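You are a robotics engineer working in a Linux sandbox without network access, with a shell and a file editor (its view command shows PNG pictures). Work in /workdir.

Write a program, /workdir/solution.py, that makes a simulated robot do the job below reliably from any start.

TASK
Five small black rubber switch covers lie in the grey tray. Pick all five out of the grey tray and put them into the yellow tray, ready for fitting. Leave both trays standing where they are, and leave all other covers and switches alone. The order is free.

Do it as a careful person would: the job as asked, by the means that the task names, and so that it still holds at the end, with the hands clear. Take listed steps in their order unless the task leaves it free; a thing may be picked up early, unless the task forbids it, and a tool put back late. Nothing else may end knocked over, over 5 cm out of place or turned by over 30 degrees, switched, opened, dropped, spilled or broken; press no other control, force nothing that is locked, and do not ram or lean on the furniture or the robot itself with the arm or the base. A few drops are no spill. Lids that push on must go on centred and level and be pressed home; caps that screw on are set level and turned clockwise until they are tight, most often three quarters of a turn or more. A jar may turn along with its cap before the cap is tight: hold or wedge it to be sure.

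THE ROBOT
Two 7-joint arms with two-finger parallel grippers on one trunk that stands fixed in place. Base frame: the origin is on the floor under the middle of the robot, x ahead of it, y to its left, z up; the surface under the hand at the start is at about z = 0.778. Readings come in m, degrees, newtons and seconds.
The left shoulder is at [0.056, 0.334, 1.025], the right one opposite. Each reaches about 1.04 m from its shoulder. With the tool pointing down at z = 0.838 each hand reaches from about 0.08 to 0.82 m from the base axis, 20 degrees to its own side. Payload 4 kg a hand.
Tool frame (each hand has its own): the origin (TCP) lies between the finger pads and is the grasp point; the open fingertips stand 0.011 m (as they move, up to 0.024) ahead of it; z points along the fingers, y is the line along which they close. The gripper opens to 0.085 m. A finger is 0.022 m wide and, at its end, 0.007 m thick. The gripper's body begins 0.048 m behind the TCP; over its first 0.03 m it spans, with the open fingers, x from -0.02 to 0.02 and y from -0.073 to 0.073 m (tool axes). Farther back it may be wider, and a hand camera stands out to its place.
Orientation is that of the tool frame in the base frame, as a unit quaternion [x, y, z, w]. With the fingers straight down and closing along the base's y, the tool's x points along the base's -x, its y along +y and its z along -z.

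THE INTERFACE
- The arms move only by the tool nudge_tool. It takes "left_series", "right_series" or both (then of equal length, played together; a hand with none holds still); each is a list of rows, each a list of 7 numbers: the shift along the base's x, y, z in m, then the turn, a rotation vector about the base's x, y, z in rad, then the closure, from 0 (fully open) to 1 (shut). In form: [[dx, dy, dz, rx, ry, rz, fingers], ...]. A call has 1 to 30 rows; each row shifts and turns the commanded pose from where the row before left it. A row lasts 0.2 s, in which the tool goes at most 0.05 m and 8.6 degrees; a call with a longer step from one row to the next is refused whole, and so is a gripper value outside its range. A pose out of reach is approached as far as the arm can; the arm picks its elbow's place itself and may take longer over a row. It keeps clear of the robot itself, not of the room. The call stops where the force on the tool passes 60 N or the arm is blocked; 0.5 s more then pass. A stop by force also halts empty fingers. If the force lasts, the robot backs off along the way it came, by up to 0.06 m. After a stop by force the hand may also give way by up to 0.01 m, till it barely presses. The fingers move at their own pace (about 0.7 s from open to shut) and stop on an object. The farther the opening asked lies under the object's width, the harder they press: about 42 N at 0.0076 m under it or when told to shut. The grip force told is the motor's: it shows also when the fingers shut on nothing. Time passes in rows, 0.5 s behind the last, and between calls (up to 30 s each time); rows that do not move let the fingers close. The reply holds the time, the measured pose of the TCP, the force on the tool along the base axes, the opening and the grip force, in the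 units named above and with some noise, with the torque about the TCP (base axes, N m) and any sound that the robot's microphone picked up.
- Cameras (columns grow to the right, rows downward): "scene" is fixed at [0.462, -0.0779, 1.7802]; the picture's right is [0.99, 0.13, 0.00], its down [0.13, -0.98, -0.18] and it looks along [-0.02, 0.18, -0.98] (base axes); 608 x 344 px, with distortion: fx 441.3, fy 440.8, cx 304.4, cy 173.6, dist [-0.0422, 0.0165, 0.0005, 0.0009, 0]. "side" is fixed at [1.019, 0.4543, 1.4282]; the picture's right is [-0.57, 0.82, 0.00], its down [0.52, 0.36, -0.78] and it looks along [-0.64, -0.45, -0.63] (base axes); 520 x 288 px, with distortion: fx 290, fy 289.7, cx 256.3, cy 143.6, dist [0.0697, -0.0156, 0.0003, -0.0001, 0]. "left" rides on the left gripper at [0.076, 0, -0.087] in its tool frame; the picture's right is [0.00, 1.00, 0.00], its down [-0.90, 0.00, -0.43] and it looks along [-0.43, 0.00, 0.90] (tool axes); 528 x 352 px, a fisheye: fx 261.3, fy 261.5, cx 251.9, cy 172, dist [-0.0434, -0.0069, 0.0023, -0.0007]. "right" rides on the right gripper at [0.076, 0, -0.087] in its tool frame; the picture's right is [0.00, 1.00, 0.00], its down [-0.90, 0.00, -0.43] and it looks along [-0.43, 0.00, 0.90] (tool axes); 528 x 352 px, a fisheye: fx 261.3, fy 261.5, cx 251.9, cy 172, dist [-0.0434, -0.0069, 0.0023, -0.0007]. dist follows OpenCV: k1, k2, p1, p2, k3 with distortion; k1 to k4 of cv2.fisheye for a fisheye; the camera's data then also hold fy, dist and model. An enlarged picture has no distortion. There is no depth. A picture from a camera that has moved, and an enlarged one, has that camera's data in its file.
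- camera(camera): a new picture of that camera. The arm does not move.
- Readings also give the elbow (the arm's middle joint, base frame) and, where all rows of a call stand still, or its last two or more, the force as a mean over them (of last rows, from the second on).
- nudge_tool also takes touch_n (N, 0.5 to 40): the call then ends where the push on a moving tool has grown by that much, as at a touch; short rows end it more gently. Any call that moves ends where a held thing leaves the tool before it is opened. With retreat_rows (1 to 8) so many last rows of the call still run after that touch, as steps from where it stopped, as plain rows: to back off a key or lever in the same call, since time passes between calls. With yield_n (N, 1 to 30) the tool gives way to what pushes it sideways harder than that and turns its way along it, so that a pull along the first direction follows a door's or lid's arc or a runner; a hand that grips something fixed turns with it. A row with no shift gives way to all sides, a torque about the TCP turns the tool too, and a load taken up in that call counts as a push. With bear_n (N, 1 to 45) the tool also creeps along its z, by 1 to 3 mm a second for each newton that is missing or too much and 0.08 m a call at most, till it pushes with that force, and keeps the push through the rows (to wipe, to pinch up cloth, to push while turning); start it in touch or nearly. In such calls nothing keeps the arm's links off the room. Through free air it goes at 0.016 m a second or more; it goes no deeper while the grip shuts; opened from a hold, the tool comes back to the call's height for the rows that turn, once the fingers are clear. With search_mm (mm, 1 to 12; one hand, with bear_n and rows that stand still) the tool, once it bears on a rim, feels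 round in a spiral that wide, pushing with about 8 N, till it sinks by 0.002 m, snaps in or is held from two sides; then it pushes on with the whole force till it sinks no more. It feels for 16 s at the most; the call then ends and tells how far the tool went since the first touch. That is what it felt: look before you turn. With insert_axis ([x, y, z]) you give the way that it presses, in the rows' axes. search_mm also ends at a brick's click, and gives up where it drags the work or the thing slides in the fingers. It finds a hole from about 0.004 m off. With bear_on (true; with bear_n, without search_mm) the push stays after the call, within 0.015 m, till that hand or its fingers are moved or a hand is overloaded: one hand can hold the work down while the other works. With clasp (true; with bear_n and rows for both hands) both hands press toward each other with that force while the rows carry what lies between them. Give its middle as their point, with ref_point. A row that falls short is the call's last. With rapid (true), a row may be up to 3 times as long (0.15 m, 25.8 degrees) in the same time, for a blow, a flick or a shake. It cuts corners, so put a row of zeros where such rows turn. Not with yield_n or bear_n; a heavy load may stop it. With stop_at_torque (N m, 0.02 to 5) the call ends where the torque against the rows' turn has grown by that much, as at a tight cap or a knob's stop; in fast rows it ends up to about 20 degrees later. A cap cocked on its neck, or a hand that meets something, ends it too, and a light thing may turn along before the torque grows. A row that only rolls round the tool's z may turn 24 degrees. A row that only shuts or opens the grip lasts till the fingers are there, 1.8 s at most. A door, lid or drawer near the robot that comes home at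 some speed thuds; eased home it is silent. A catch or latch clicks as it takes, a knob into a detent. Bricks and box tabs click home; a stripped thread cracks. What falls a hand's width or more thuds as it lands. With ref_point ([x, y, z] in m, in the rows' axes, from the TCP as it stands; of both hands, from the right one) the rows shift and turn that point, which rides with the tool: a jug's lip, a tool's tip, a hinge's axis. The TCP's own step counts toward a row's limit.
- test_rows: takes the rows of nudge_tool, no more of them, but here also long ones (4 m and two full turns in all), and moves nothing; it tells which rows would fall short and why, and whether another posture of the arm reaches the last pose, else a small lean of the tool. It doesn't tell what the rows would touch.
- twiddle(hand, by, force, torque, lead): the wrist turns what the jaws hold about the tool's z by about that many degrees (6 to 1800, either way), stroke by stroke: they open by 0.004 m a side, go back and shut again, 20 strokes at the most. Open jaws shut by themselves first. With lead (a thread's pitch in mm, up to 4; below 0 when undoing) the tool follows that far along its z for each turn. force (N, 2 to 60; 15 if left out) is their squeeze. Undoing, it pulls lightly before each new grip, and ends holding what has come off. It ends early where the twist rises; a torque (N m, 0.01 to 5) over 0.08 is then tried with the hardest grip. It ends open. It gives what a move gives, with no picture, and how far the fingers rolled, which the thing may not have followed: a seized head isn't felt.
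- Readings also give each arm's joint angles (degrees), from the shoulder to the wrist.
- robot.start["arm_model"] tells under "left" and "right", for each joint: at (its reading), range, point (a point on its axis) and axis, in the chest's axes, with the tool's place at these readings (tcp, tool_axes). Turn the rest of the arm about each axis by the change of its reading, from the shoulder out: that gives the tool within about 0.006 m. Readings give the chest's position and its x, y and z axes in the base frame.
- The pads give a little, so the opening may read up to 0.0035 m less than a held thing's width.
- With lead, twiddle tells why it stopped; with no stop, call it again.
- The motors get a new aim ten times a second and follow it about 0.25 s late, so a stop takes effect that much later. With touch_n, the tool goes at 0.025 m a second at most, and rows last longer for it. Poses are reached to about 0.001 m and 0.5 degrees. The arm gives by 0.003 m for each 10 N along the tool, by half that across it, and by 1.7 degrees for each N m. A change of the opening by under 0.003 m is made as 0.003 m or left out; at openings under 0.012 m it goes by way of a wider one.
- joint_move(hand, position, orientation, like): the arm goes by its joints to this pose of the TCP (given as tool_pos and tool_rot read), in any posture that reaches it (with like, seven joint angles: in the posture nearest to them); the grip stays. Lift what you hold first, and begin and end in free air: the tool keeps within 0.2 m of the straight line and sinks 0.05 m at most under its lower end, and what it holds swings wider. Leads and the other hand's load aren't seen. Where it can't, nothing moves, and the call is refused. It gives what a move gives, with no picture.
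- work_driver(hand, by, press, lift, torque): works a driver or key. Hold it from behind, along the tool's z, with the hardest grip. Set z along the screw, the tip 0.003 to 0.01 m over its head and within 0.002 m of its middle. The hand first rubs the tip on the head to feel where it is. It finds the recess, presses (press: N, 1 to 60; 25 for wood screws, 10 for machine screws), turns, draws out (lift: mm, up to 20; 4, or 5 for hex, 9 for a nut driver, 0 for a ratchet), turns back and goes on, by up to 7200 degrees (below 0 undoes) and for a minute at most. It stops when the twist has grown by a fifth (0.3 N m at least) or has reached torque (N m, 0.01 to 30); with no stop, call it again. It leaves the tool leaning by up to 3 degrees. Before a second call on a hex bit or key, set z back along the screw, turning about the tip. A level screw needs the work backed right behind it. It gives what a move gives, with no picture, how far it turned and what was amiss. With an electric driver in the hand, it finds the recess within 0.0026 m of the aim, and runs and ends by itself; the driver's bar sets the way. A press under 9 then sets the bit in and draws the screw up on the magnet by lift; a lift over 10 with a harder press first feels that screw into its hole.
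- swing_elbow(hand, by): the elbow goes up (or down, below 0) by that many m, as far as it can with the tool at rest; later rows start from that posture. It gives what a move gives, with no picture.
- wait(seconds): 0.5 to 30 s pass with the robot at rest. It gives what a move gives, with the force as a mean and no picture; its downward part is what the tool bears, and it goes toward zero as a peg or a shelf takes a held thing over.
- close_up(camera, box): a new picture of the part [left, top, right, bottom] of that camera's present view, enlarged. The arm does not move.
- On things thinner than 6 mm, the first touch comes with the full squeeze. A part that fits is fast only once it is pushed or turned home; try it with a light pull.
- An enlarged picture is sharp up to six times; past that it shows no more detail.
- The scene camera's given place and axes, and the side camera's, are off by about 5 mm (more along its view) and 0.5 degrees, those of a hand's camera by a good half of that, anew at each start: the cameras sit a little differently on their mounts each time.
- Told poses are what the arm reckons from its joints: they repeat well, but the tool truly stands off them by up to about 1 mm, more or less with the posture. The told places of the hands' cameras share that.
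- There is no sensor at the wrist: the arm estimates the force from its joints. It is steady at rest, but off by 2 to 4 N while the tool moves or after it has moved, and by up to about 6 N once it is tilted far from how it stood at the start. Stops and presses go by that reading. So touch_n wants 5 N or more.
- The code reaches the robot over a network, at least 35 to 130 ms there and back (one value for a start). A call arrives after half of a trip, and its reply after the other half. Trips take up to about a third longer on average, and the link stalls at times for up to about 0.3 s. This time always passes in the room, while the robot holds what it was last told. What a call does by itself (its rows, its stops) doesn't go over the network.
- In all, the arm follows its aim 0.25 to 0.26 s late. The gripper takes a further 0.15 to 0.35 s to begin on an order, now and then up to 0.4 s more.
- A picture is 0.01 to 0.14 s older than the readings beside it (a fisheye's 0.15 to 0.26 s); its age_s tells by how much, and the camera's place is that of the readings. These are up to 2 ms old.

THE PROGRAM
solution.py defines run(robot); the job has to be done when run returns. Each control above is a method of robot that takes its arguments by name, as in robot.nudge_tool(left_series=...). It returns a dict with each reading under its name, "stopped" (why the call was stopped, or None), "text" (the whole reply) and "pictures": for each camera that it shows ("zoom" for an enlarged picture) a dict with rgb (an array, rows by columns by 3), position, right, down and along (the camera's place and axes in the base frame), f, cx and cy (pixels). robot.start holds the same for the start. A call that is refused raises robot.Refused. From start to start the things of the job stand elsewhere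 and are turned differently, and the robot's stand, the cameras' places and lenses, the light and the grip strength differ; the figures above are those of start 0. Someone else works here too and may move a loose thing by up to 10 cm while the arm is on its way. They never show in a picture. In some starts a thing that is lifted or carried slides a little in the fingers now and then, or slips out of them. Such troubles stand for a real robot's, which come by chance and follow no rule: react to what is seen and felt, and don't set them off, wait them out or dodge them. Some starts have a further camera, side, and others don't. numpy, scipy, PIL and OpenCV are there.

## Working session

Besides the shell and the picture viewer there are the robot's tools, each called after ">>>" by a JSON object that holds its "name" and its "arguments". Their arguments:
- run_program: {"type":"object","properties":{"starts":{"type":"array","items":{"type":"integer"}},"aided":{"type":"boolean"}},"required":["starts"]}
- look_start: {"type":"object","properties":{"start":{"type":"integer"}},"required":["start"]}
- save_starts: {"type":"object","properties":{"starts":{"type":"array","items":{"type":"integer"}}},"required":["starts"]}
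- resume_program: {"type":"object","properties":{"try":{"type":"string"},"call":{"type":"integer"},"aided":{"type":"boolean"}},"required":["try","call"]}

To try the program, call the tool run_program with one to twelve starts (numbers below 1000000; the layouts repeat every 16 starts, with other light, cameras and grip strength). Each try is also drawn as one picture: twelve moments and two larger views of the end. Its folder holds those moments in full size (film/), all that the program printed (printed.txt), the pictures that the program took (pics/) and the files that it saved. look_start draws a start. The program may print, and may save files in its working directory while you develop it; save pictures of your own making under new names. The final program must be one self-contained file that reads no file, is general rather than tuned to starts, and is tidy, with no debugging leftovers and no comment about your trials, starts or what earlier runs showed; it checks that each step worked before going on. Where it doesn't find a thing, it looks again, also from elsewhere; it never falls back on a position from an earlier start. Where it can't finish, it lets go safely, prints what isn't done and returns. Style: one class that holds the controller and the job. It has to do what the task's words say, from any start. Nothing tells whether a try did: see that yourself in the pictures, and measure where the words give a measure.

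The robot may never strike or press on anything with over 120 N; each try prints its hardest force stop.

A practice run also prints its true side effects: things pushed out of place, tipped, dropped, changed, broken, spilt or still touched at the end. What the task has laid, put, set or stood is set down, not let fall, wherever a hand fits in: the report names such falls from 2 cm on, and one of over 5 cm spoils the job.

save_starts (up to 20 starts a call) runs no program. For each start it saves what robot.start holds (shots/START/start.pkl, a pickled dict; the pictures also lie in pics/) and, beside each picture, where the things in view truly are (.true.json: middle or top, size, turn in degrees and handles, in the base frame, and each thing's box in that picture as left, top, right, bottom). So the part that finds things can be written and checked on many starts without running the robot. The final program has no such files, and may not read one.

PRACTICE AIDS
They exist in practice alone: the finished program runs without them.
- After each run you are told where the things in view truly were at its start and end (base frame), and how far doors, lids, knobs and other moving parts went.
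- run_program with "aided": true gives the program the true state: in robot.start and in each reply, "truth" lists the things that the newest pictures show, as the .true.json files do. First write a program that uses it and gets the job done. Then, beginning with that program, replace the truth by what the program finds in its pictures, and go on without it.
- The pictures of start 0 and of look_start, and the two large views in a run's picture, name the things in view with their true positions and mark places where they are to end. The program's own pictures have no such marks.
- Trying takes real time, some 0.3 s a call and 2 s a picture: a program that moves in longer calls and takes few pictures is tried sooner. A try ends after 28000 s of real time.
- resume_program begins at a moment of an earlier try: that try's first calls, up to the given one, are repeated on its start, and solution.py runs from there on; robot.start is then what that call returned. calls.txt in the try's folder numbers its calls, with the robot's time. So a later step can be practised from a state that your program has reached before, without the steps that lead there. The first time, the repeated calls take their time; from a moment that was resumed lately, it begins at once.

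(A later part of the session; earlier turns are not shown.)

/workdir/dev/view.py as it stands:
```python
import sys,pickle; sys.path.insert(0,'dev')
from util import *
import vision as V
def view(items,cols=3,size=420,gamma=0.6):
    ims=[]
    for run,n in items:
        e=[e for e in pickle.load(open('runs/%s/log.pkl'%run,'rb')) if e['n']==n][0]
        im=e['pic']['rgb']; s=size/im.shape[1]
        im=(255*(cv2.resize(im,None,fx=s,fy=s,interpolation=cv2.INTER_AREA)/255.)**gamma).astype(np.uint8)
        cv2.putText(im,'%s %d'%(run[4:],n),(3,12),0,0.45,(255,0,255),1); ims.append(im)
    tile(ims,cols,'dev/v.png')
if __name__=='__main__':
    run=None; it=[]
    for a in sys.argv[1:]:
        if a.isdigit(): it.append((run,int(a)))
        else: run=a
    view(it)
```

>>> {"name": "run_program", "arguments": {"starts": [408,409,410,411,412,413,414,415]}}

```text
start 408: the program ran to its end; ended at 308 s after 152 calls; force stops 0; side effects: none; picture: runs/034_start408/film.png
truly, at the start (base frame, m): new rubber cover middle [0.726, 0.103, 0.79], turned -133.0 degrees; yellow rework tray middle [0.537, 0.0, 0.8], turned -11.0 degrees; new rubber cover middle [0.741, 0.156, 0.79], turned -135.0 degrees; new rubber cover middle [0.682, 0.091, 0.79], turned -133.0 degrees; new rubber cover middle [0.778, 0.119, 0.79], turned -135.0 degrees; new rubber cover middle [0.72, 0.049, 0.79], turned -135.0 degrees; parts scale tare button middle [0.632, -0.314, 0.799], slid to -0.0 (shut 0.0, open 0.002); grey counting tray middle [0.735, 0.113, 0.8], turned -135.0 degrees; green OK tray middle [0.718, -0.102, 0.802], turned -135.0 degrees
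truly, at the end (base frame, m): new rubber cover middle [0.574, -0.032, 0.79], turned 79.0 degrees; yellow rework tray middle [0.537, 0.0, 0.8], turned -11.0 degrees; new rubber cover middle [0.565, 0.025, 0.79], turned 79.0 degrees; new rubber cover middle [0.524, 0.032, 0.79], turned 79.0 degrees; new rubber cover middle [0.493, -0.017, 0.79], turned 79.0 degrees; new rubber cover middle [0.534, -0.025, 0.79], turned 79.0 degrees; parts scale tare button middle [0.632, -0.314, 0.799], slid to -0.0 (shut 0.0, open 0.002)
truly, parts that move: parts scale tare button slides from 0 (shut) to 2 (open) mm: -0 at the start, -0 to -0 on the way, -0 at the end; count reset button slides from 0 (shut) to 4 (open) mm: -0 at the start, -0 to -0 on the way, -0 at the end; tester's air valve turns from 0 (shut) to 90 (open) degrees: 90 at the start, 90 to 90 on the way, 90 at the end; start button slides from 0 (shut) to 4 (open) mm: -0 at the start, -0 to -0 on the way, -0 at the end; tester's power switch turns from 0 (shut) to 90 (open) degrees: 90 at the start, 90 to 90 on the way, 90 at the end; cover's boot slides from 0 (shut) to 4 (open) mm: 0 at the start, 0 to 0.1 on the way, 0 at the end
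Done: all 5 covers lie in the yellow tray.

start 409: the program ran to its end; ended at 269 s after 141 calls; force stops 0; side effects: none; picture: runs/034_start409/film.png
truly, at the start (base frame, m): new rubber cover middle [0.726, 0.103, 0.79], turned -133.0 degrees; yellow rework tray middle [0.386, 0.006, 0.8], turned -139.0 degrees; new rubber cover middle [0.741, 0.156, 0.79], turned -135.0 degrees; new rubber cover middle [0.682, 0.091, 0.79], turned -133.0 degrees; new rubber cover middle [0.778, 0.119, 0.79], turned -135.0 degrees; new rubber cover middle [0.72, 0.048, 0.79], turned -135.0 degrees; green OK tray middle [0.718, -0.103, 0.802], turned -135.0 degrees; parts scale tare button middle [0.632, -0.314, 0.799], slid to -0.0 (shut 0.0, open 0.002); grey counting tray middle [0.735, 0.113, 0.8], turned -135.0 degrees
truly, at the end (base frame, m): new rubber cover middle [0.335, -0.001, 0.79], turned 131.0 degrees; yellow rework tray middle [0.386, 0.006, 0.8], turned -139.0 degrees; new rubber cover middle [0.418, -0.001, 0.79], turned 130.0 degrees; new rubber cover middle [0.387, -0.029, 0.79], turned 131.0 degrees; new rubber cover middle [0.4, 0.053, 0.79], turned 131.0 degrees; new rubber cover middle [0.368, 0.025, 0.79], turned 130.0 degrees; parts scale tare button middle [0.632, -0.314, 0.799], slid to -0.0 (shut 0.0, open 0.002)
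truly, parts that move: parts scale tare button slides from 0 (shut) to 2 (open) mm: -0 at the start, -0 to -0 on the way, -0 at the end; tester's air valve turns from 0 (shut) to 90 (open) degrees: 90 at the start, 90 to 90 on the way, 90 at the end; count reset button slides from 0 (shut) to 4 (open) mm: -0 at the start, -0 to -0 on the way, -0 at the end; start button slides from 0 (shut) to 4 (open) mm: -0 at the start, -0 to -0 on the way, -0 at the end; tester's power switch turns from 0 (shut) to 90 (open) degrees: 90 at the start, 90 to 90 on the way, 90 at the end; cover's boot slides from 0 (shut) to 4 (open) mm: 0 at the start, 0 to 0 on the way, 0 at the end
Done: all 5 covers lie in the yellow tray.

start 410: the program ran to its end; ended at 272 s after 141 calls; force stops 0; side effects: none; picture: runs/034_start410/film.png
truly, at the start (base frame, m): new rubber cover middle [0.691, 0.068, 0.79], turned -133.0 degrees; yellow rework tray middle [0.448, -0.133, 0.8], turned -151.0 degrees; new rubber cover middle [0.706, 0.12, 0.79], turned -135.0 degrees; new rubber cover middle [0.647, 0.055, 0.79], turned -133.0 degrees; new rubber cover middle [0.743, 0.084, 0.79], turned -135.0 degrees; new rubber cover middle [0.684, 0.013, 0.79], turned -135.0 degrees; cover's boot middle [0.656, 0.065, 0.8], slid to 0.0 (shut 0.0, open 0.004); cover's boot middle [0.716, 0.13, 0.8], slid to 0.0 (shut 0.0, open 0.004); cover's boot middle [0.701, 0.078, 0.8], slid to 0.0 (shut 0.0, open 0.004); grey counting tray middle [0.7, 0.078, 0.8], turned -135.0 degrees; cover's boot middle [0.694, 0.023, 0.8], slid to 0.0 (shut 0.0, open 0.004); cover's boot middle [0.752, 0.093, 0.8], slid to 0.0 (shut 0.0, open 0.004); green OK tray middle [0.682, -0.138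, 0.802], turned -135.0 degrees; parts scale tare button middle [0.597, -0.349, 0.799], slid to -0.0 (shut 0.0, open 0.002); tester's air valve middle [0.85, -0.221, 0.968], turned to 90.0 degrees (shut 0.0, open 90.0)
truly, at the end (base frame, m): new rubber cover middle [0.399, -0.129, 0.79], turned 119.0 degrees; yellow rework tray middle [0.448, -0.133, 0.8], turned -151.0 degrees; new rubber cover middle [0.479, -0.146, 0.79], turned 119.0 degrees; new rubber cover middle [0.443, -0.166, 0.79], turned 118.0 degrees; new rubber cover middle [0.47, -0.089, 0.79], turned 120.0 degrees; new rubber cover middle [0.435, -0.109, 0.79], turned 118.0 degrees; parts scale tare button middle [0.597, -0.349, 0.799], slid to -0.0 (shut 0.0, open 0.002); cover's boot middle [0.449, -0.179, 0.8], slid to 0.0 (shut 0.0, open 0.004); cover's boot middle [0.406, -0.141, 0.8], slid to 0.0 (shut 0.0, open 0.004); cover's boot middle [0.485, -0.158, 0.8], slid to 0.0 (shut 0.0, open 0.004)
truly, parts that move: cover's boot slides from 0 (shut) to 4 (open) mm: 0 at the start, 0 to 0 on the way, 0 at the end; parts scale tare button slides from 0 (shut) to 2 (open) mm: -0 at the start, -0 to -0 on the way, -0 at the end; tester's air valve turns from 0 (shut) to 90 (open) degrees: 90 at the start, 90 to 90 on the way, 90 at the end
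Done: all 5 covers lie in the yellow tray.

start 411: the program ran to its end; ended at 273 s after 141 calls; force stops 0; side effects: none; picture: runs/034_start411/film.png
truly, at the start (base frame, m): new rubber cover middle [0.726, 0.103, 0.79], turned -133.0 degrees; yellow rework tray middle [0.451, -0.089, 0.8], turned -65.0 degrees; new rubber cover middle [0.741, 0.156, 0.79], turned -135.0 degrees; new rubber cover middle [0.682, 0.091, 0.79], turned -133.0 degrees; new rubber cover middle [0.778, 0.119, 0.79], turned -135.0 degrees; new rubber cover middle [0.72, 0.048, 0.79], turned -135.0 degrees; parts scale tare button middle [0.632, -0.314, 0.799], slid to -0.0 (shut 0.0, open 0.002); green OK tray middle [0.718, -0.103, 0.802], turned -135.0 degrees; cover's boot middle [0.692, 0.101, 0.8], slid to 0.0 (shut 0.0, open 0.004)
truly, at the end (base frame, m): new rubber cover middle [0.444, -0.139, 0.79], turned -156.0 degrees; yellow rework tray middle [0.451, -0.089, 0.8], turned -65.0 degrees; new rubber cover middle [0.467, -0.059, 0.79], turned -155.0 degrees; new rubber cover middle [0.484, -0.098, 0.79], turned -155.0 degrees; new rubber cover middle [0.41, -0.063, 0.79], turned -155.0 degrees; new rubber cover middle [0.427, -0.101, 0.79], turned -156.0 degrees; parts scale tare button middle [0.632, -0.314, 0.799], slid to -0.0 (shut 0.0, open 0.002); cover's boot middle [0.456, -0.133, 0.8], slid to 0.0 (shut 0.0, open 0.004)
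truly, parts that move: parts scale tare button slides from 0 (shut) to 2 (open) mm: -0 at the start, -0 to -0 on the way, -0 at the end; cover's boot slides from 0 (shut) to 4 (open) mm: 0 at the start, 0 to 0 on the way, 0 at the end; tester's air valve turns from 0 (shut) to 90 (open) degrees: 90 at the start, 90 to 90 on the way, 90 at the end; start button slides from 0 (shut) to 4 (open) mm: -0 at the start, -0 to -0 on the way, -0 at the end; count reset button slides from 0 (shut) to 4 (open) mm: -0 at the start, -0 to -0 on the way, -0 at the end
Done: all 5 covers lie in the yellow tray.

start 412: the program ran to its end; ended at 262 s after 141 calls; force stops 0; side effects: none; picture: runs/034_start412/film.png
truly, at the start (base frame, m): new rubber cover middle [0.691, 0.068, 0.79], turned -133.0 degrees; yellow rework tray middle [0.426, -0.059, 0.8], turned -132.0 degrees; new rubber cover middle [0.706, 0.121, 0.79], turned -135.0 degrees; new rubber cover middle [0.647, 0.055, 0.79], turned -133.0 degrees; new rubber cover middle [0.743, 0.084, 0.79], turned -135.0 degrees; new rubber cover middle [0.684, 0.013, 0.79], turned -135.0 degrees; parts scale tare button middle [0.597, -0.349, 0.799], slid to -0.0 (shut 0.0, open 0.002); green OK tray middle [0.682, -0.138, 0.802], turned -135.0 degrees; grey counting tray middle [0.7, 0.078, 0.8], turned -135.0 degrees; parts scale middle [0.697, -0.371, 0.789], turned -135.0 degrees; tester's air valve middle [0.85, -0.221, 0.968], turned to 90.0 degrees (shut 0.0, open 90.0)
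truly, at the end (base frame, m): new rubber cover middle [0.379, -0.074, 0.79], turned 138.0 degrees; yellow rework tray middle [0.426, -0.059, 0.8], turned -132.0 degrees; new rubber cover middle [0.461, -0.064, 0.79], turned 137.0 degrees; new rubber cover middle [0.433, -0.094, 0.79], turned 137.0 degrees; new rubber cover middle [0.435, -0.012, 0.79], turned 138.0 degrees; new rubber cover middle [0.407, -0.043, 0.79], turned 138.0 degrees; parts scale tare button middle [0.597, -0.349, 0.799], slid to -0.0 (shut 0.0, open 0.002)
truly, parts that move: parts scale tare button slides from 0 (shut) to 2 (open) mm: -0 at the start, -0 to -0 on the way, -0 at the end; tester's air valve turns from 0 (shut) to 90 (open) degrees: 90 at the start, 90 to 90 on the way, 90 at the end; tester's power switch turns from 0 (shut) to 90 (open) degrees: 90 at the start, 90 to 90 on the way, 90 at the end; cover's boot slides from 0 (shut) to 4 (open) mm: 0 at the start, 0 to 0 on the way, 0 at the end
Done: all 5 covers lie in the yellow tray.

start 413: the program ran to its end; ended at 273 s after 141 calls; force stops 0; side effects: none; picture: runs/034_start413/film.png
truly, at the start (base frame, m): new rubber cover middle [0.691, 0.068, 0.79], turned -133.0 degrees; yellow rework tray middle [0.473, -0.012, 0.8], turned -63.0 degrees; new rubber cover middle [0.706, 0.12, 0.79], turned -135.0 degrees; new rubber cover middle [0.647, 0.055, 0.79], turned -133.0 degrees; new rubber cover middle [0.743, 0.084, 0.79], turned -135.0 degrees; new rubber cover middle [0.684, 0.013, 0.79], turned -135.0 degrees; green OK tray middle [0.682, -0.138, 0.802], turned -135.0 degrees; cover's boot middle [0.656, 0.065, 0.8], slid to 0.0 (shut 0.0, open 0.004); parts scale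 tare button middle [0.597, -0.349, 0.799], slid to -0.0 (shut 0.0, open 0.002); cover's boot middle [0.694, 0.023, 0.8], slid to 0.0 (shut 0.0, open 0.004); cover's boot middle [0.701, 0.078, 0.8], slid to 0.0 (shut 0.0, open 0.004); cover's boot middle [0.716, 0.13, 0.8], slid to 0.0 (shut 0.0, open 0.004); grey counting tray middle [0.7, 0.078, 0.8], turned -135.0 degrees; cover's boot middle [0.752, 0.093, 0.8], slid to 0.0 (shut 0.0, open 0.004); tester's air valve middle [0.85, -0.221, 0.968], turned to 90.0 degrees (shut 0.0, open 90.0)
truly, at the end (base frame, m): new rubber cover middle [0.469, -0.062, 0.79], turned -153.0 degrees; yellow rework tray middle [0.473, -0.012, 0.8], turned -63.0 degrees; new rubber cover middle [0.487, 0.017, 0.79], turned -153.0 degrees; new rubber cover middle [0.507, -0.019, 0.79], turned -153.0 degrees; new rubber cover middle [0.43, 0.012, 0.79], turned 27.0 degrees; new rubber cover middle [0.448, -0.026, 0.79], turned -153.0 degrees; parts scale tare button middle [0.597, -0.349, 0.799], slid to -0.0 (shut 0.0, open 0.002)
truly, parts that move: cover's boot slides from 0 (shut) to 4 (open) mm: 0 at the start, 0 to 0 on the way, 0 at the end; parts scale tare button slides from 0 (shut) to 2 (open) mm: -0 at the start, -0 to -0 on the way, -0 at the end; tester's air valve turns from 0 (shut) to 90 (open) degrees: 90 at the start, 90 to 90 on the way, 90 at the end
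Done: all 5 covers lie in the yellow tray.

start 414: the program ran to its end; ended at 308 s after 152 calls; force stops 0; side effects: none; picture: runs/034_start414/film.png
truly, at the start (base frame, m): new rubber cover middle [0.691, 0.068, 0.79], turned -133.0 degrees; yellow rework tray middle [0.457, -0.023, 0.8], turned 144.0 degrees; new rubber cover middle [0.706, 0.12, 0.79], turned -135.0 degrees; new rubber cover middle [0.647, 0.055, 0.79], turned -133.0 degrees; new rubber cover middle [0.743, 0.084, 0.79], turned -135.0 degrees; new rubber cover middle [0.684, 0.013, 0.79], turned -135.0 degrees; green OK tray middle [0.682, -0.138, 0.802], turned -135.0 degrees; parts scale tare button middle [0.597, -0.349, 0.799], slid to -0.0 (shut 0.0, open 0.002); grey counting tray middle [0.7, 0.078, 0.8], turned -135.0 degrees; tester's air valve middle [0.85, -0.221, 0.968], turned to 90.0 degrees (shut 0.0, open 90.0)
truly, at the end (base frame, m): new rubber cover middle [0.477, -0.069, 0.79], turned 54.0 degrees; yellow rework tray middle [0.457, -0.022, 0.8], turned 144.0 degrees; new rubber cover middle [0.458, 0.012, 0.79], turned 54.0 degrees; new rubber cover middle [0.49, -0.013, 0.79], turned 54.0 degrees; new rubber cover middle [0.409, -0.019, 0.79], turned 53.0 degrees; new rubber cover middle [0.443, -0.044, 0.79], turned 54.0 degrees; parts scale tare button middle [0.597, -0.349, 0.799], slid to -0.0 (shut 0.0, open 0.002)
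truly, parts that move: parts scale tare button slides from 0 (shut) to 2 (open) mm: -0 at the start, -0 to -0 on the way, -0 at the end; tester's air valve turns from 0 (shut) to 90 (open) degrees: 90 at the start, 90 to 90 on the way, 90 at the end; count reset button slides from 0 (shut) to 4 (open) mm: -0 at the start, -0 to -0 on the way, -0 at the end; tester's power switch turns from 0 (shut) to 90 (open) degrees: 90 at the start, 90 to 90 on the way, 90 at the end; cover's boot slides from 0 (shut) to 4 (open) mm: 0 at the start, 0 to 0 on the way, 0 at the end
Done: all 5 covers lie in the yellow tray.

start 415: the program ran to its end; ended at 297 s after 141 calls; force stops 0; side effects: none; picture: runs/034_start415/film.png
truly, at the start (base frame, m): new rubber cover middle [0.726, 0.103, 0.79], turned -133.0 degrees; yellow rework tray middle [0.464, -0.143, 0.802], turned 149.0 degrees; new rubber cover middle [0.741, 0.156, 0.79], turned -135.0 degrees; new rubber cover middle [0.682, 0.091, 0.79], turned -133.0 degrees; new rubber cover middle [0.778, 0.119, 0.79], turned -135.0 degrees; new rubber cover middle [0.72, 0.049, 0.79], turned -135.0 degrees; parts scale tare button middle [0.632, -0.314, 0.799], slid to -0.0 (shut 0.0, open 0.002)
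truly, at the end (base frame, m): new rubber cover middle [0.486, -0.186, 0.791], turned 59.0 degrees; yellow rework tray middle [0.464, -0.143, 0.802], turned 149.0 degrees; new rubber cover middle [0.46, -0.107, 0.79], turned 58.0 degrees; new rubber cover middle [0.497, -0.128, 0.791], turned 59.0 degrees; new rubber cover middle [0.413, -0.143, 0.79], turned 59.0 degrees; new rubber cover middle [0.45, -0.164, 0.791], turned 58.0 degrees; cover's boot middle [0.479, -0.197, 0.801], slid to 0.0 (shut 0.0, open 0.004); cover's boot middle [0.442, -0.176, 0.801], slid to 0.0 (shut 0.0, open 0.004); cover's boot middle [0.405, -0.155, 0.801], slid to 0.0 (shut 0.0, open 0.004); parts scale tare button middle [0.632, -0.314, 0.799], slid to -0.0 (shut 0.0, open 0.002)
truly, parts that move: parts scale tare button slides from 0 (shut) to 2 (open) mm: -0 at the start, -0 to -0 on the way, -0 at the end; cover's boot slides from 0 (shut) to 4 (open) mm: 0 at the start, 0 to 0 on the way, 0 at the end; count reset button slides from 0 (shut) to 4 (open) mm: -0 at the start, -0 to -0 on the way, -0 at the end; tester's air valve turns from 0 (shut) to 90 (open) degrees: 90 at the start, 90 to 90 on the way, 90 at the end; start button slides from 0 (shut) to 4 (open) mm: -0 at the start, -0 to -0 on the way, -0 at the end; tester's power switch turns from 0 (shut) to 90 (open) degrees: 90 at the start, 90 to 90 on the way, 90 at the end
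Done: all 5 covers lie in the yellow tray.
```

```bash
cd /workdir && cat dev/t_final.py | head -60; python dev/t_final.py runs/033_* runs/034_*; for d in runs/033_* runs/034_*; do cmp solution.py $d/solution.py || echo differs $d; done; ls runs/034_start415
```

```text
import sys,os; sys.path.insert(0,'/workdir/dev'); os.chdir('/workdir')
from gates import *
def one(d):
    s=int(d.split('start')[1]); T=TRUE[s%16]; Z=[p for p in pictures(d) if p.endswith('zoom')]
    def over(p,c):
        j=json.load(open(p+'.json')); return distance(T[c].xy,np.array(j['position'][:2]))<0.07 and j['position'][2]>1.0
    G=[p for p in Z if over(p,'grey')]; Y=[p for p in Z if over(p,'yellow')]
    off,_=camera_offset(rp(loadpic(G[0]))); out=[]; last={}
    for c,P in (('grey',G),('yellow',Y)):
        pics=[handpic(loadpic(p),off) for p in (P[0],P[-1])]; a,b=(find_tray(p,c,T[c],0) for p in pics)
        th=[x for x in find_black_things(pics[1],b.xy,0.11,[b]) if tray_at(x.xy,[b])]
        out.append('%s moved %.1f mm %.1f deg, holds %d (%d upright)'%(c,1000*distance(a.xy,b.xy),abs(a.yaw-b.yaw),len(th),sum(x.upright for x in th)))
    kinds=[l.split()[3][0] for l in open(d+'/calls.txt') if l.split() and l.split()[0].isdigit() and len(l.split())>3]
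    runs=''.join(str(len(x)) for x in ''.join(kinds).replace('j','n').split('c'))
    return '%d %s | %s'%(s,'; '.join(out),runs)
if __name__=='__main__':
    with Pool(2) as p: print('\n'.join(p.map(one,sys.argv[1:])))
400 grey moved 2.8 mm 0.2 deg, holds 0 (0 upright); yellow moved 0.7 mm 0.4 deg, holds 5 (5 upright) | 211111146118146118146118146118146112
401 grey moved 3.0 mm 0.0 deg, holds 0 (0 upright); yellow moved 0.0 mm 0.1 deg, holds 5 (5 upright) | 211111146118146118146118146118146112
402 grey moved 2.2 mm 0.6 deg, holds 0 (0 upright); yellow moved 0.3 mm 0.1 deg, holds 5 (5 upright) | 211111146118146118146118146118146112
403 grey moved 2.0 mm 0.0 deg, holds 0 (0 upright); yellow moved 0.6 mm 0.1 deg, holds 5 (5 upright) | 211111146118146118146118146118146112
404 grey moved 0.5 mm 0.3 deg, holds 0 (0 upright); yellow moved 0.5 mm 0.0 deg, holds 5 (5 upright) | 211111146118146118146118146118146112
405 grey moved 3.4 mm 0.2 deg, holds 0 (0 upright); yellow moved 0.4 mm 0.2 deg, holds 5 (5 upright) | 211111146118146118146118146118146112
406 grey moved 6.4 mm 0.2 deg, holds 0 (0 upright); yellow moved 0.4 mm 0.0 deg, holds 5 (5 upright) | 211111146118146118146118146118146112
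407 grey moved 2.8 mm 0.5 deg, holds 0 (0 upright); yellow moved 0.3 mm 0.0 deg, holds 5 (5 upright) | 211111146118146118146118146118146112
408 grey moved 2.7 mm 0.5 deg, holds 0 (0 upright); yellow moved 0.4 mm 0.0 deg, holds 5 (5 upright) | 21111114611814611818146118146118146112
409 grey moved 1.7 mm 0.4 deg, holds 0 (0 upright); yellow moved 0.4 mm 0.0 deg, holds 5 (5 upright) | 211111146118146118146118146118146112
410 grey moved 1.3 mm 0.5 deg, holds 0 (0 upright); yellow moved 0.4 mm 0.5 deg, holds 5 (5 upright) | 211111146118146118146118146118146112
411 grey moved 1.3 mm 0.3 deg, holds 0 (0 upright); yellow moved 0.2 mm 0.0 deg, holds 5 (5 upright) | 211111146118146118146118146118146112
412 grey moved 2.0 mm 0.2 deg, holds 0 (0 upright); yellow moved 1.1 mm 0.1 deg, holds 5 (5 upright) | 211111146118146118146118146118146112
413 grey moved 2.7 mm 0.2 deg, holds 0 (0 upright); yellow moved 0.3 mm 0.0 deg, holds 5 (5 upright) | 211111146118146118146118146118146112
414 grey moved 2.0 mm 0.0 deg, holds 0 (0 upright); yellow moved 0.9 mm 0.0 deg, holds 5 (5 upright) | 21111114611818146118146118146118146112
415 grey moved 0.6 mm 0.3 deg, holds 0 (0 upright); yellow moved 0.0 mm 0.0 deg, holds 5 (5 upright) | 211111146118146118146118146118146112
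calls.txt
film
film.png
pics
printed.txt
solution.py
```

View /workdir/runs/034_start415/film.png

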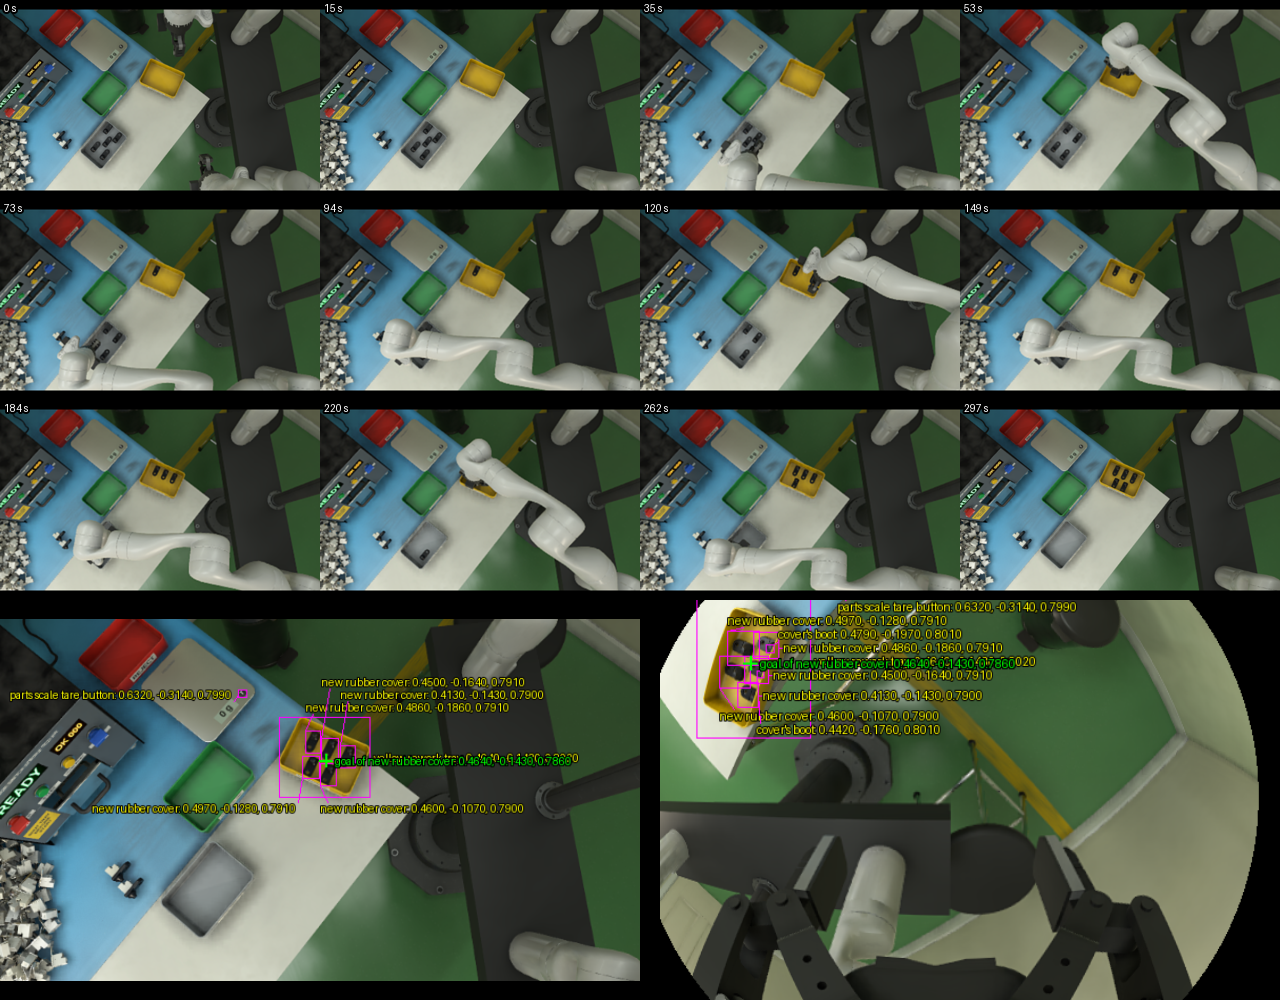

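```bash
cd /workdir && sed -n 1,12p runs/034_start408/calls.txt; echo ...; sed -n 58,100p runs/034_start408/calls.txt | cut -c1-200; echo; sed -n 34,75p runs/034_start414/calls.txt | cut -c1-200; ls runs/034_start408/pics | grep png | tr '\n' ' '; echo; ls runs/034_start414/pics | grep png | tr '\n' ' '; cat dev/tile.py; cat dev/lastgrey.py
```

```text
1 7.0 s joint_move
2 13.2 s joint_move
3 13.3 s camera
4 18.3 s nudge_tool
5 18.4 s camera
6 21.4 s nudge_tool
7 21.5 s camera
8 24.2 s nudge_tool
9 24.3 s close_up
10 28.0 s nudge_tool
11 28.1 s close_up
12 31.2 s nudge_tool
...
58 122.6 s close_up
59 125.5 s nudge_tool
60 127.3 s nudge_tool
61 128.9 s nudge_tool
62 133.0 s nudge_tool
63 134.4 s nudge_tool
64 136.0 s nudge_tool
65 137.4 s nudge_tool
66 139.0 s nudge_tool
67 139.1 s close_up
68 143.9 s nudge_tool
69 144.0 s close_up
70 146.9 s nudge_tool
71 148.8 s nudge_tool
72 150.4 s nudge_tool
73 151.8 s nudge_tool
74 153.2 s nudge_tool
75 154.8 s nudge_tool
76 156.2 s nudge_tool
77 159.8 s nudge_tool
78 159.9 s close_up
79 164.5 s nudge_tool
80 164.6 s close_up
81 167.9 s nudge_tool
82 169.7 s nudge_tool
83 171.5 s nudge_tool
84 176.6 s nudge_tool
85 176.7 s camera
86 179.5 s nudge_tool
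87 181.3 s nudge_tool
88 182.9 s nudge_tool
89 184.5 s nudge_tool
90 186.2 s nudge_tool
91 189.6 s nudge_tool
92 189.7 s close_up
93 193.0 s nudge_tool
94 193.1 s close_up
95 198.2 s nudge_tool
96 198.3 s close_up
97 201.2 s nudge_tool
98 203.0 s nudge_tool
99 204.6 s nudge_tool
100 206.2 s nudge_tool

34 75.8 s nudge_tool
35 78.2 s nudge_tool
36 79.5 s nudge_tool
37 81.1 s nudge_tool
38 82.5 s nudge_tool
39 84.1 s nudge_tool
40 84.2 s close_up
41 89.2 s nudge_tool
42 89.3 s close_up
43 92.2 s nudge_tool
44 94.0 s nudge_tool
45 95.5 s nudge_tool
46 97.7 s nudge_tool
47 99.1 s nudge_tool
48 100.7 s nudge_tool
49 102.1 s nudge_tool
50 105.5 s nudge_tool
51 105.6 s close_up
52 110.3 s nudge_tool
53 110.4 s close_up
54 113.6 s nudge_tool
55 115.4 s nudge_tool
56 117.2 s nudge_tool
57 122.9 s nudge_tool
58 123.0 s camera
59 126.0 s nudge_tool
60 127.8 s nudge_tool
61 129.4 s nudge_tool
62 130.8 s nudge_tool
63 132.4 s nudge_tool
64 136.0 s nudge_tool
65 136.1 s close_up
66 139.2 s nudge_tool
67 139.3 s close_up
68 142.4 s nudge_tool
69 142.5 s close_up
70 145.3 s nudge_tool
71 147.1 s nudge_tool
72 148.7 s nudge_tool
73 152.5 s nudge_tool
74 153.9 s nudge_tool
75 155.3 s nudge_tool
000_left.png 000_right.png 000_scene.png 000_side.png 005_scene.png 008_left.png 010_left.png 013_zoom.png 015_zoom.png 018_zoom.png 021_zoom.png 028_left.png 037_zoom.png 040_zoom.png 042_zoom.png 054_zoom.png 057_zoom.png 064_left.png 073_zoom.png 075_zoom.png 078_zoom.png 088_zoom.png 091_zoom.png 102_zoom.png 104_zoom.png 110_left.png 119_zoom.png 121_zoom.png 123_zoom.png 134_zoom.png 136_zoom.png 142_left.png 150_zoom.png 152_zoom.png 154_zoom.png 164_zoom.png 167_zoom.png 172_left.png 180_zoom.png 182_zoom.png 185_zoom.png 
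000_left.png 000_right.png 000_scene.png 000_side.png 005_scene.png 008_left.png 010_left.png 013_zoom.png 015_zoom.png 018_zoom.png 021_zoom.png 028_left.png 037_zoom.png 039_zoom.png 042_zoom.png 053_zoom.png 056_zoom.png 067_zoom.png 070_zoom.png 076_left.png 085_zoom.png 087_zoom.png 089_zoom.png 100_zoom.png 103_zoom.png 109_left.png 117_zoom.png 119_zoom.png 122_zoom.png 132_zoom.png 134_zoom.png 140_left.png 148_zoom.png 151_zoom.png 153_zoom.png 163_zoom.png 165_zoom.png 171_left.png 179_zoom.png 181_zoom.png 183_zoom.png import sys, cv2, numpy as np
out=sys.argv[1]; cols=int(sys.argv[2]); W=int(sys.argv[3]); fs=sys.argv[4:]
ims=[]
for f in fs:
    im=cv2.imread(f); s=W/im.shape[1]; im=cv2.resize(im,None,fx=s,fy=s,interpolation=cv2.INTER_CUBIC if s>1 else cv2.INTER_AREA)
    cv2.putText(im,'/'.join([p for p in f.split('/') if p not in('runs','pics')])[-34:],(4,14),0,0.45,(0,0,255),1); ims.append(im[:,:W])
H=max(i.shape[0] for i in ims)
ims=[np.pad(i,((0,H-i.shape[0]),(0,W-i.shape[1]),(0,0))) for i in ims]
while len(ims)%cols: ims.append(ims[0]*0)
cv2.imwrite(out,np.vstack([np.hstack(ims[i:i+cols]) for i in range(0,len(ims),cols)]))
import sys,re; sys.path.insert(0,'dev')
from view import view
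it=[]
for run in sys.argv[1:]:
    L=[l for l in open('runs/%s/log.txt'%run) if re.match(r'\d+ inspect grey',l)]
    for k in (int(len(L)*0.62),-1): it.append((run,int(L[k].split()[0])))
view(it,cols=4,size=340)
```

```bash
cd /workdir && A=runs/034_start408/pics; B=runs/034_start414/pics; python dev/tile.py dev/t.png 3 400 $A/075_zoom.png $A/088_zoom.png $A/102_zoom.png $B/039_zoom.png $B/053_zoom.png $B/067_zoom.png
```

```text
(no output)
```

View /workdir/dev/t.png

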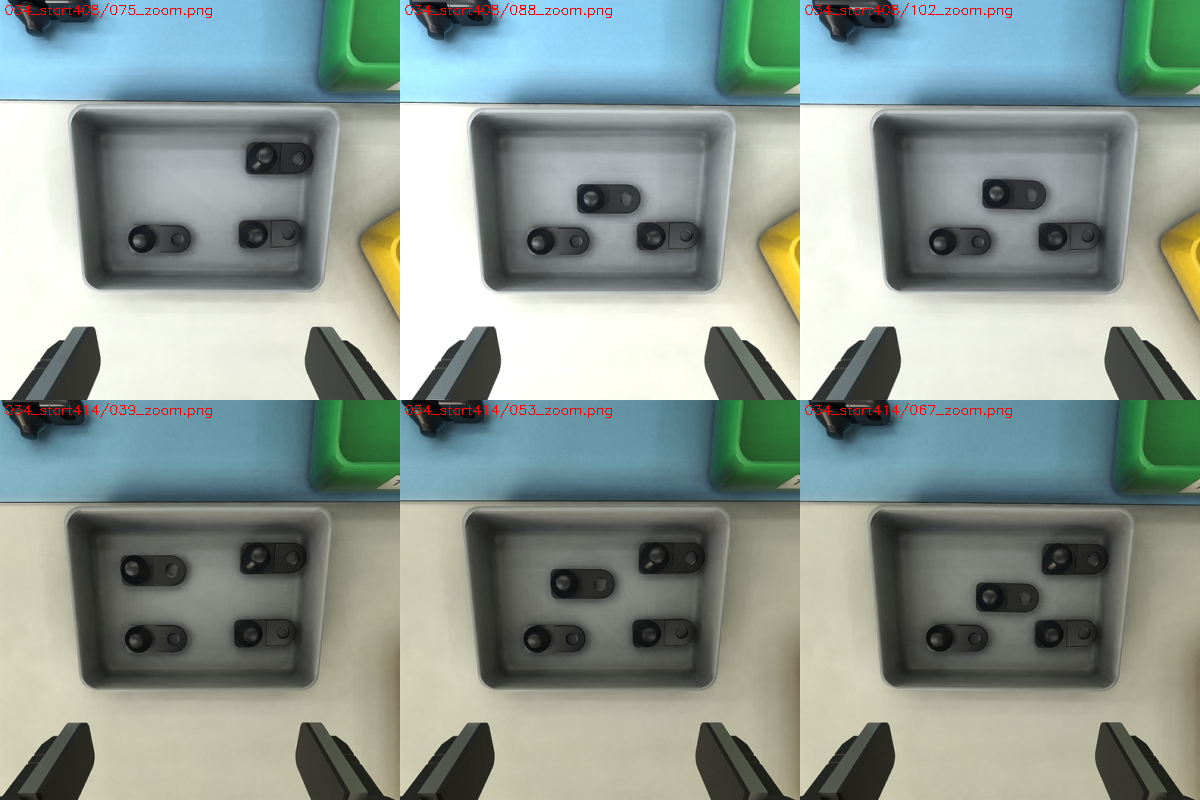

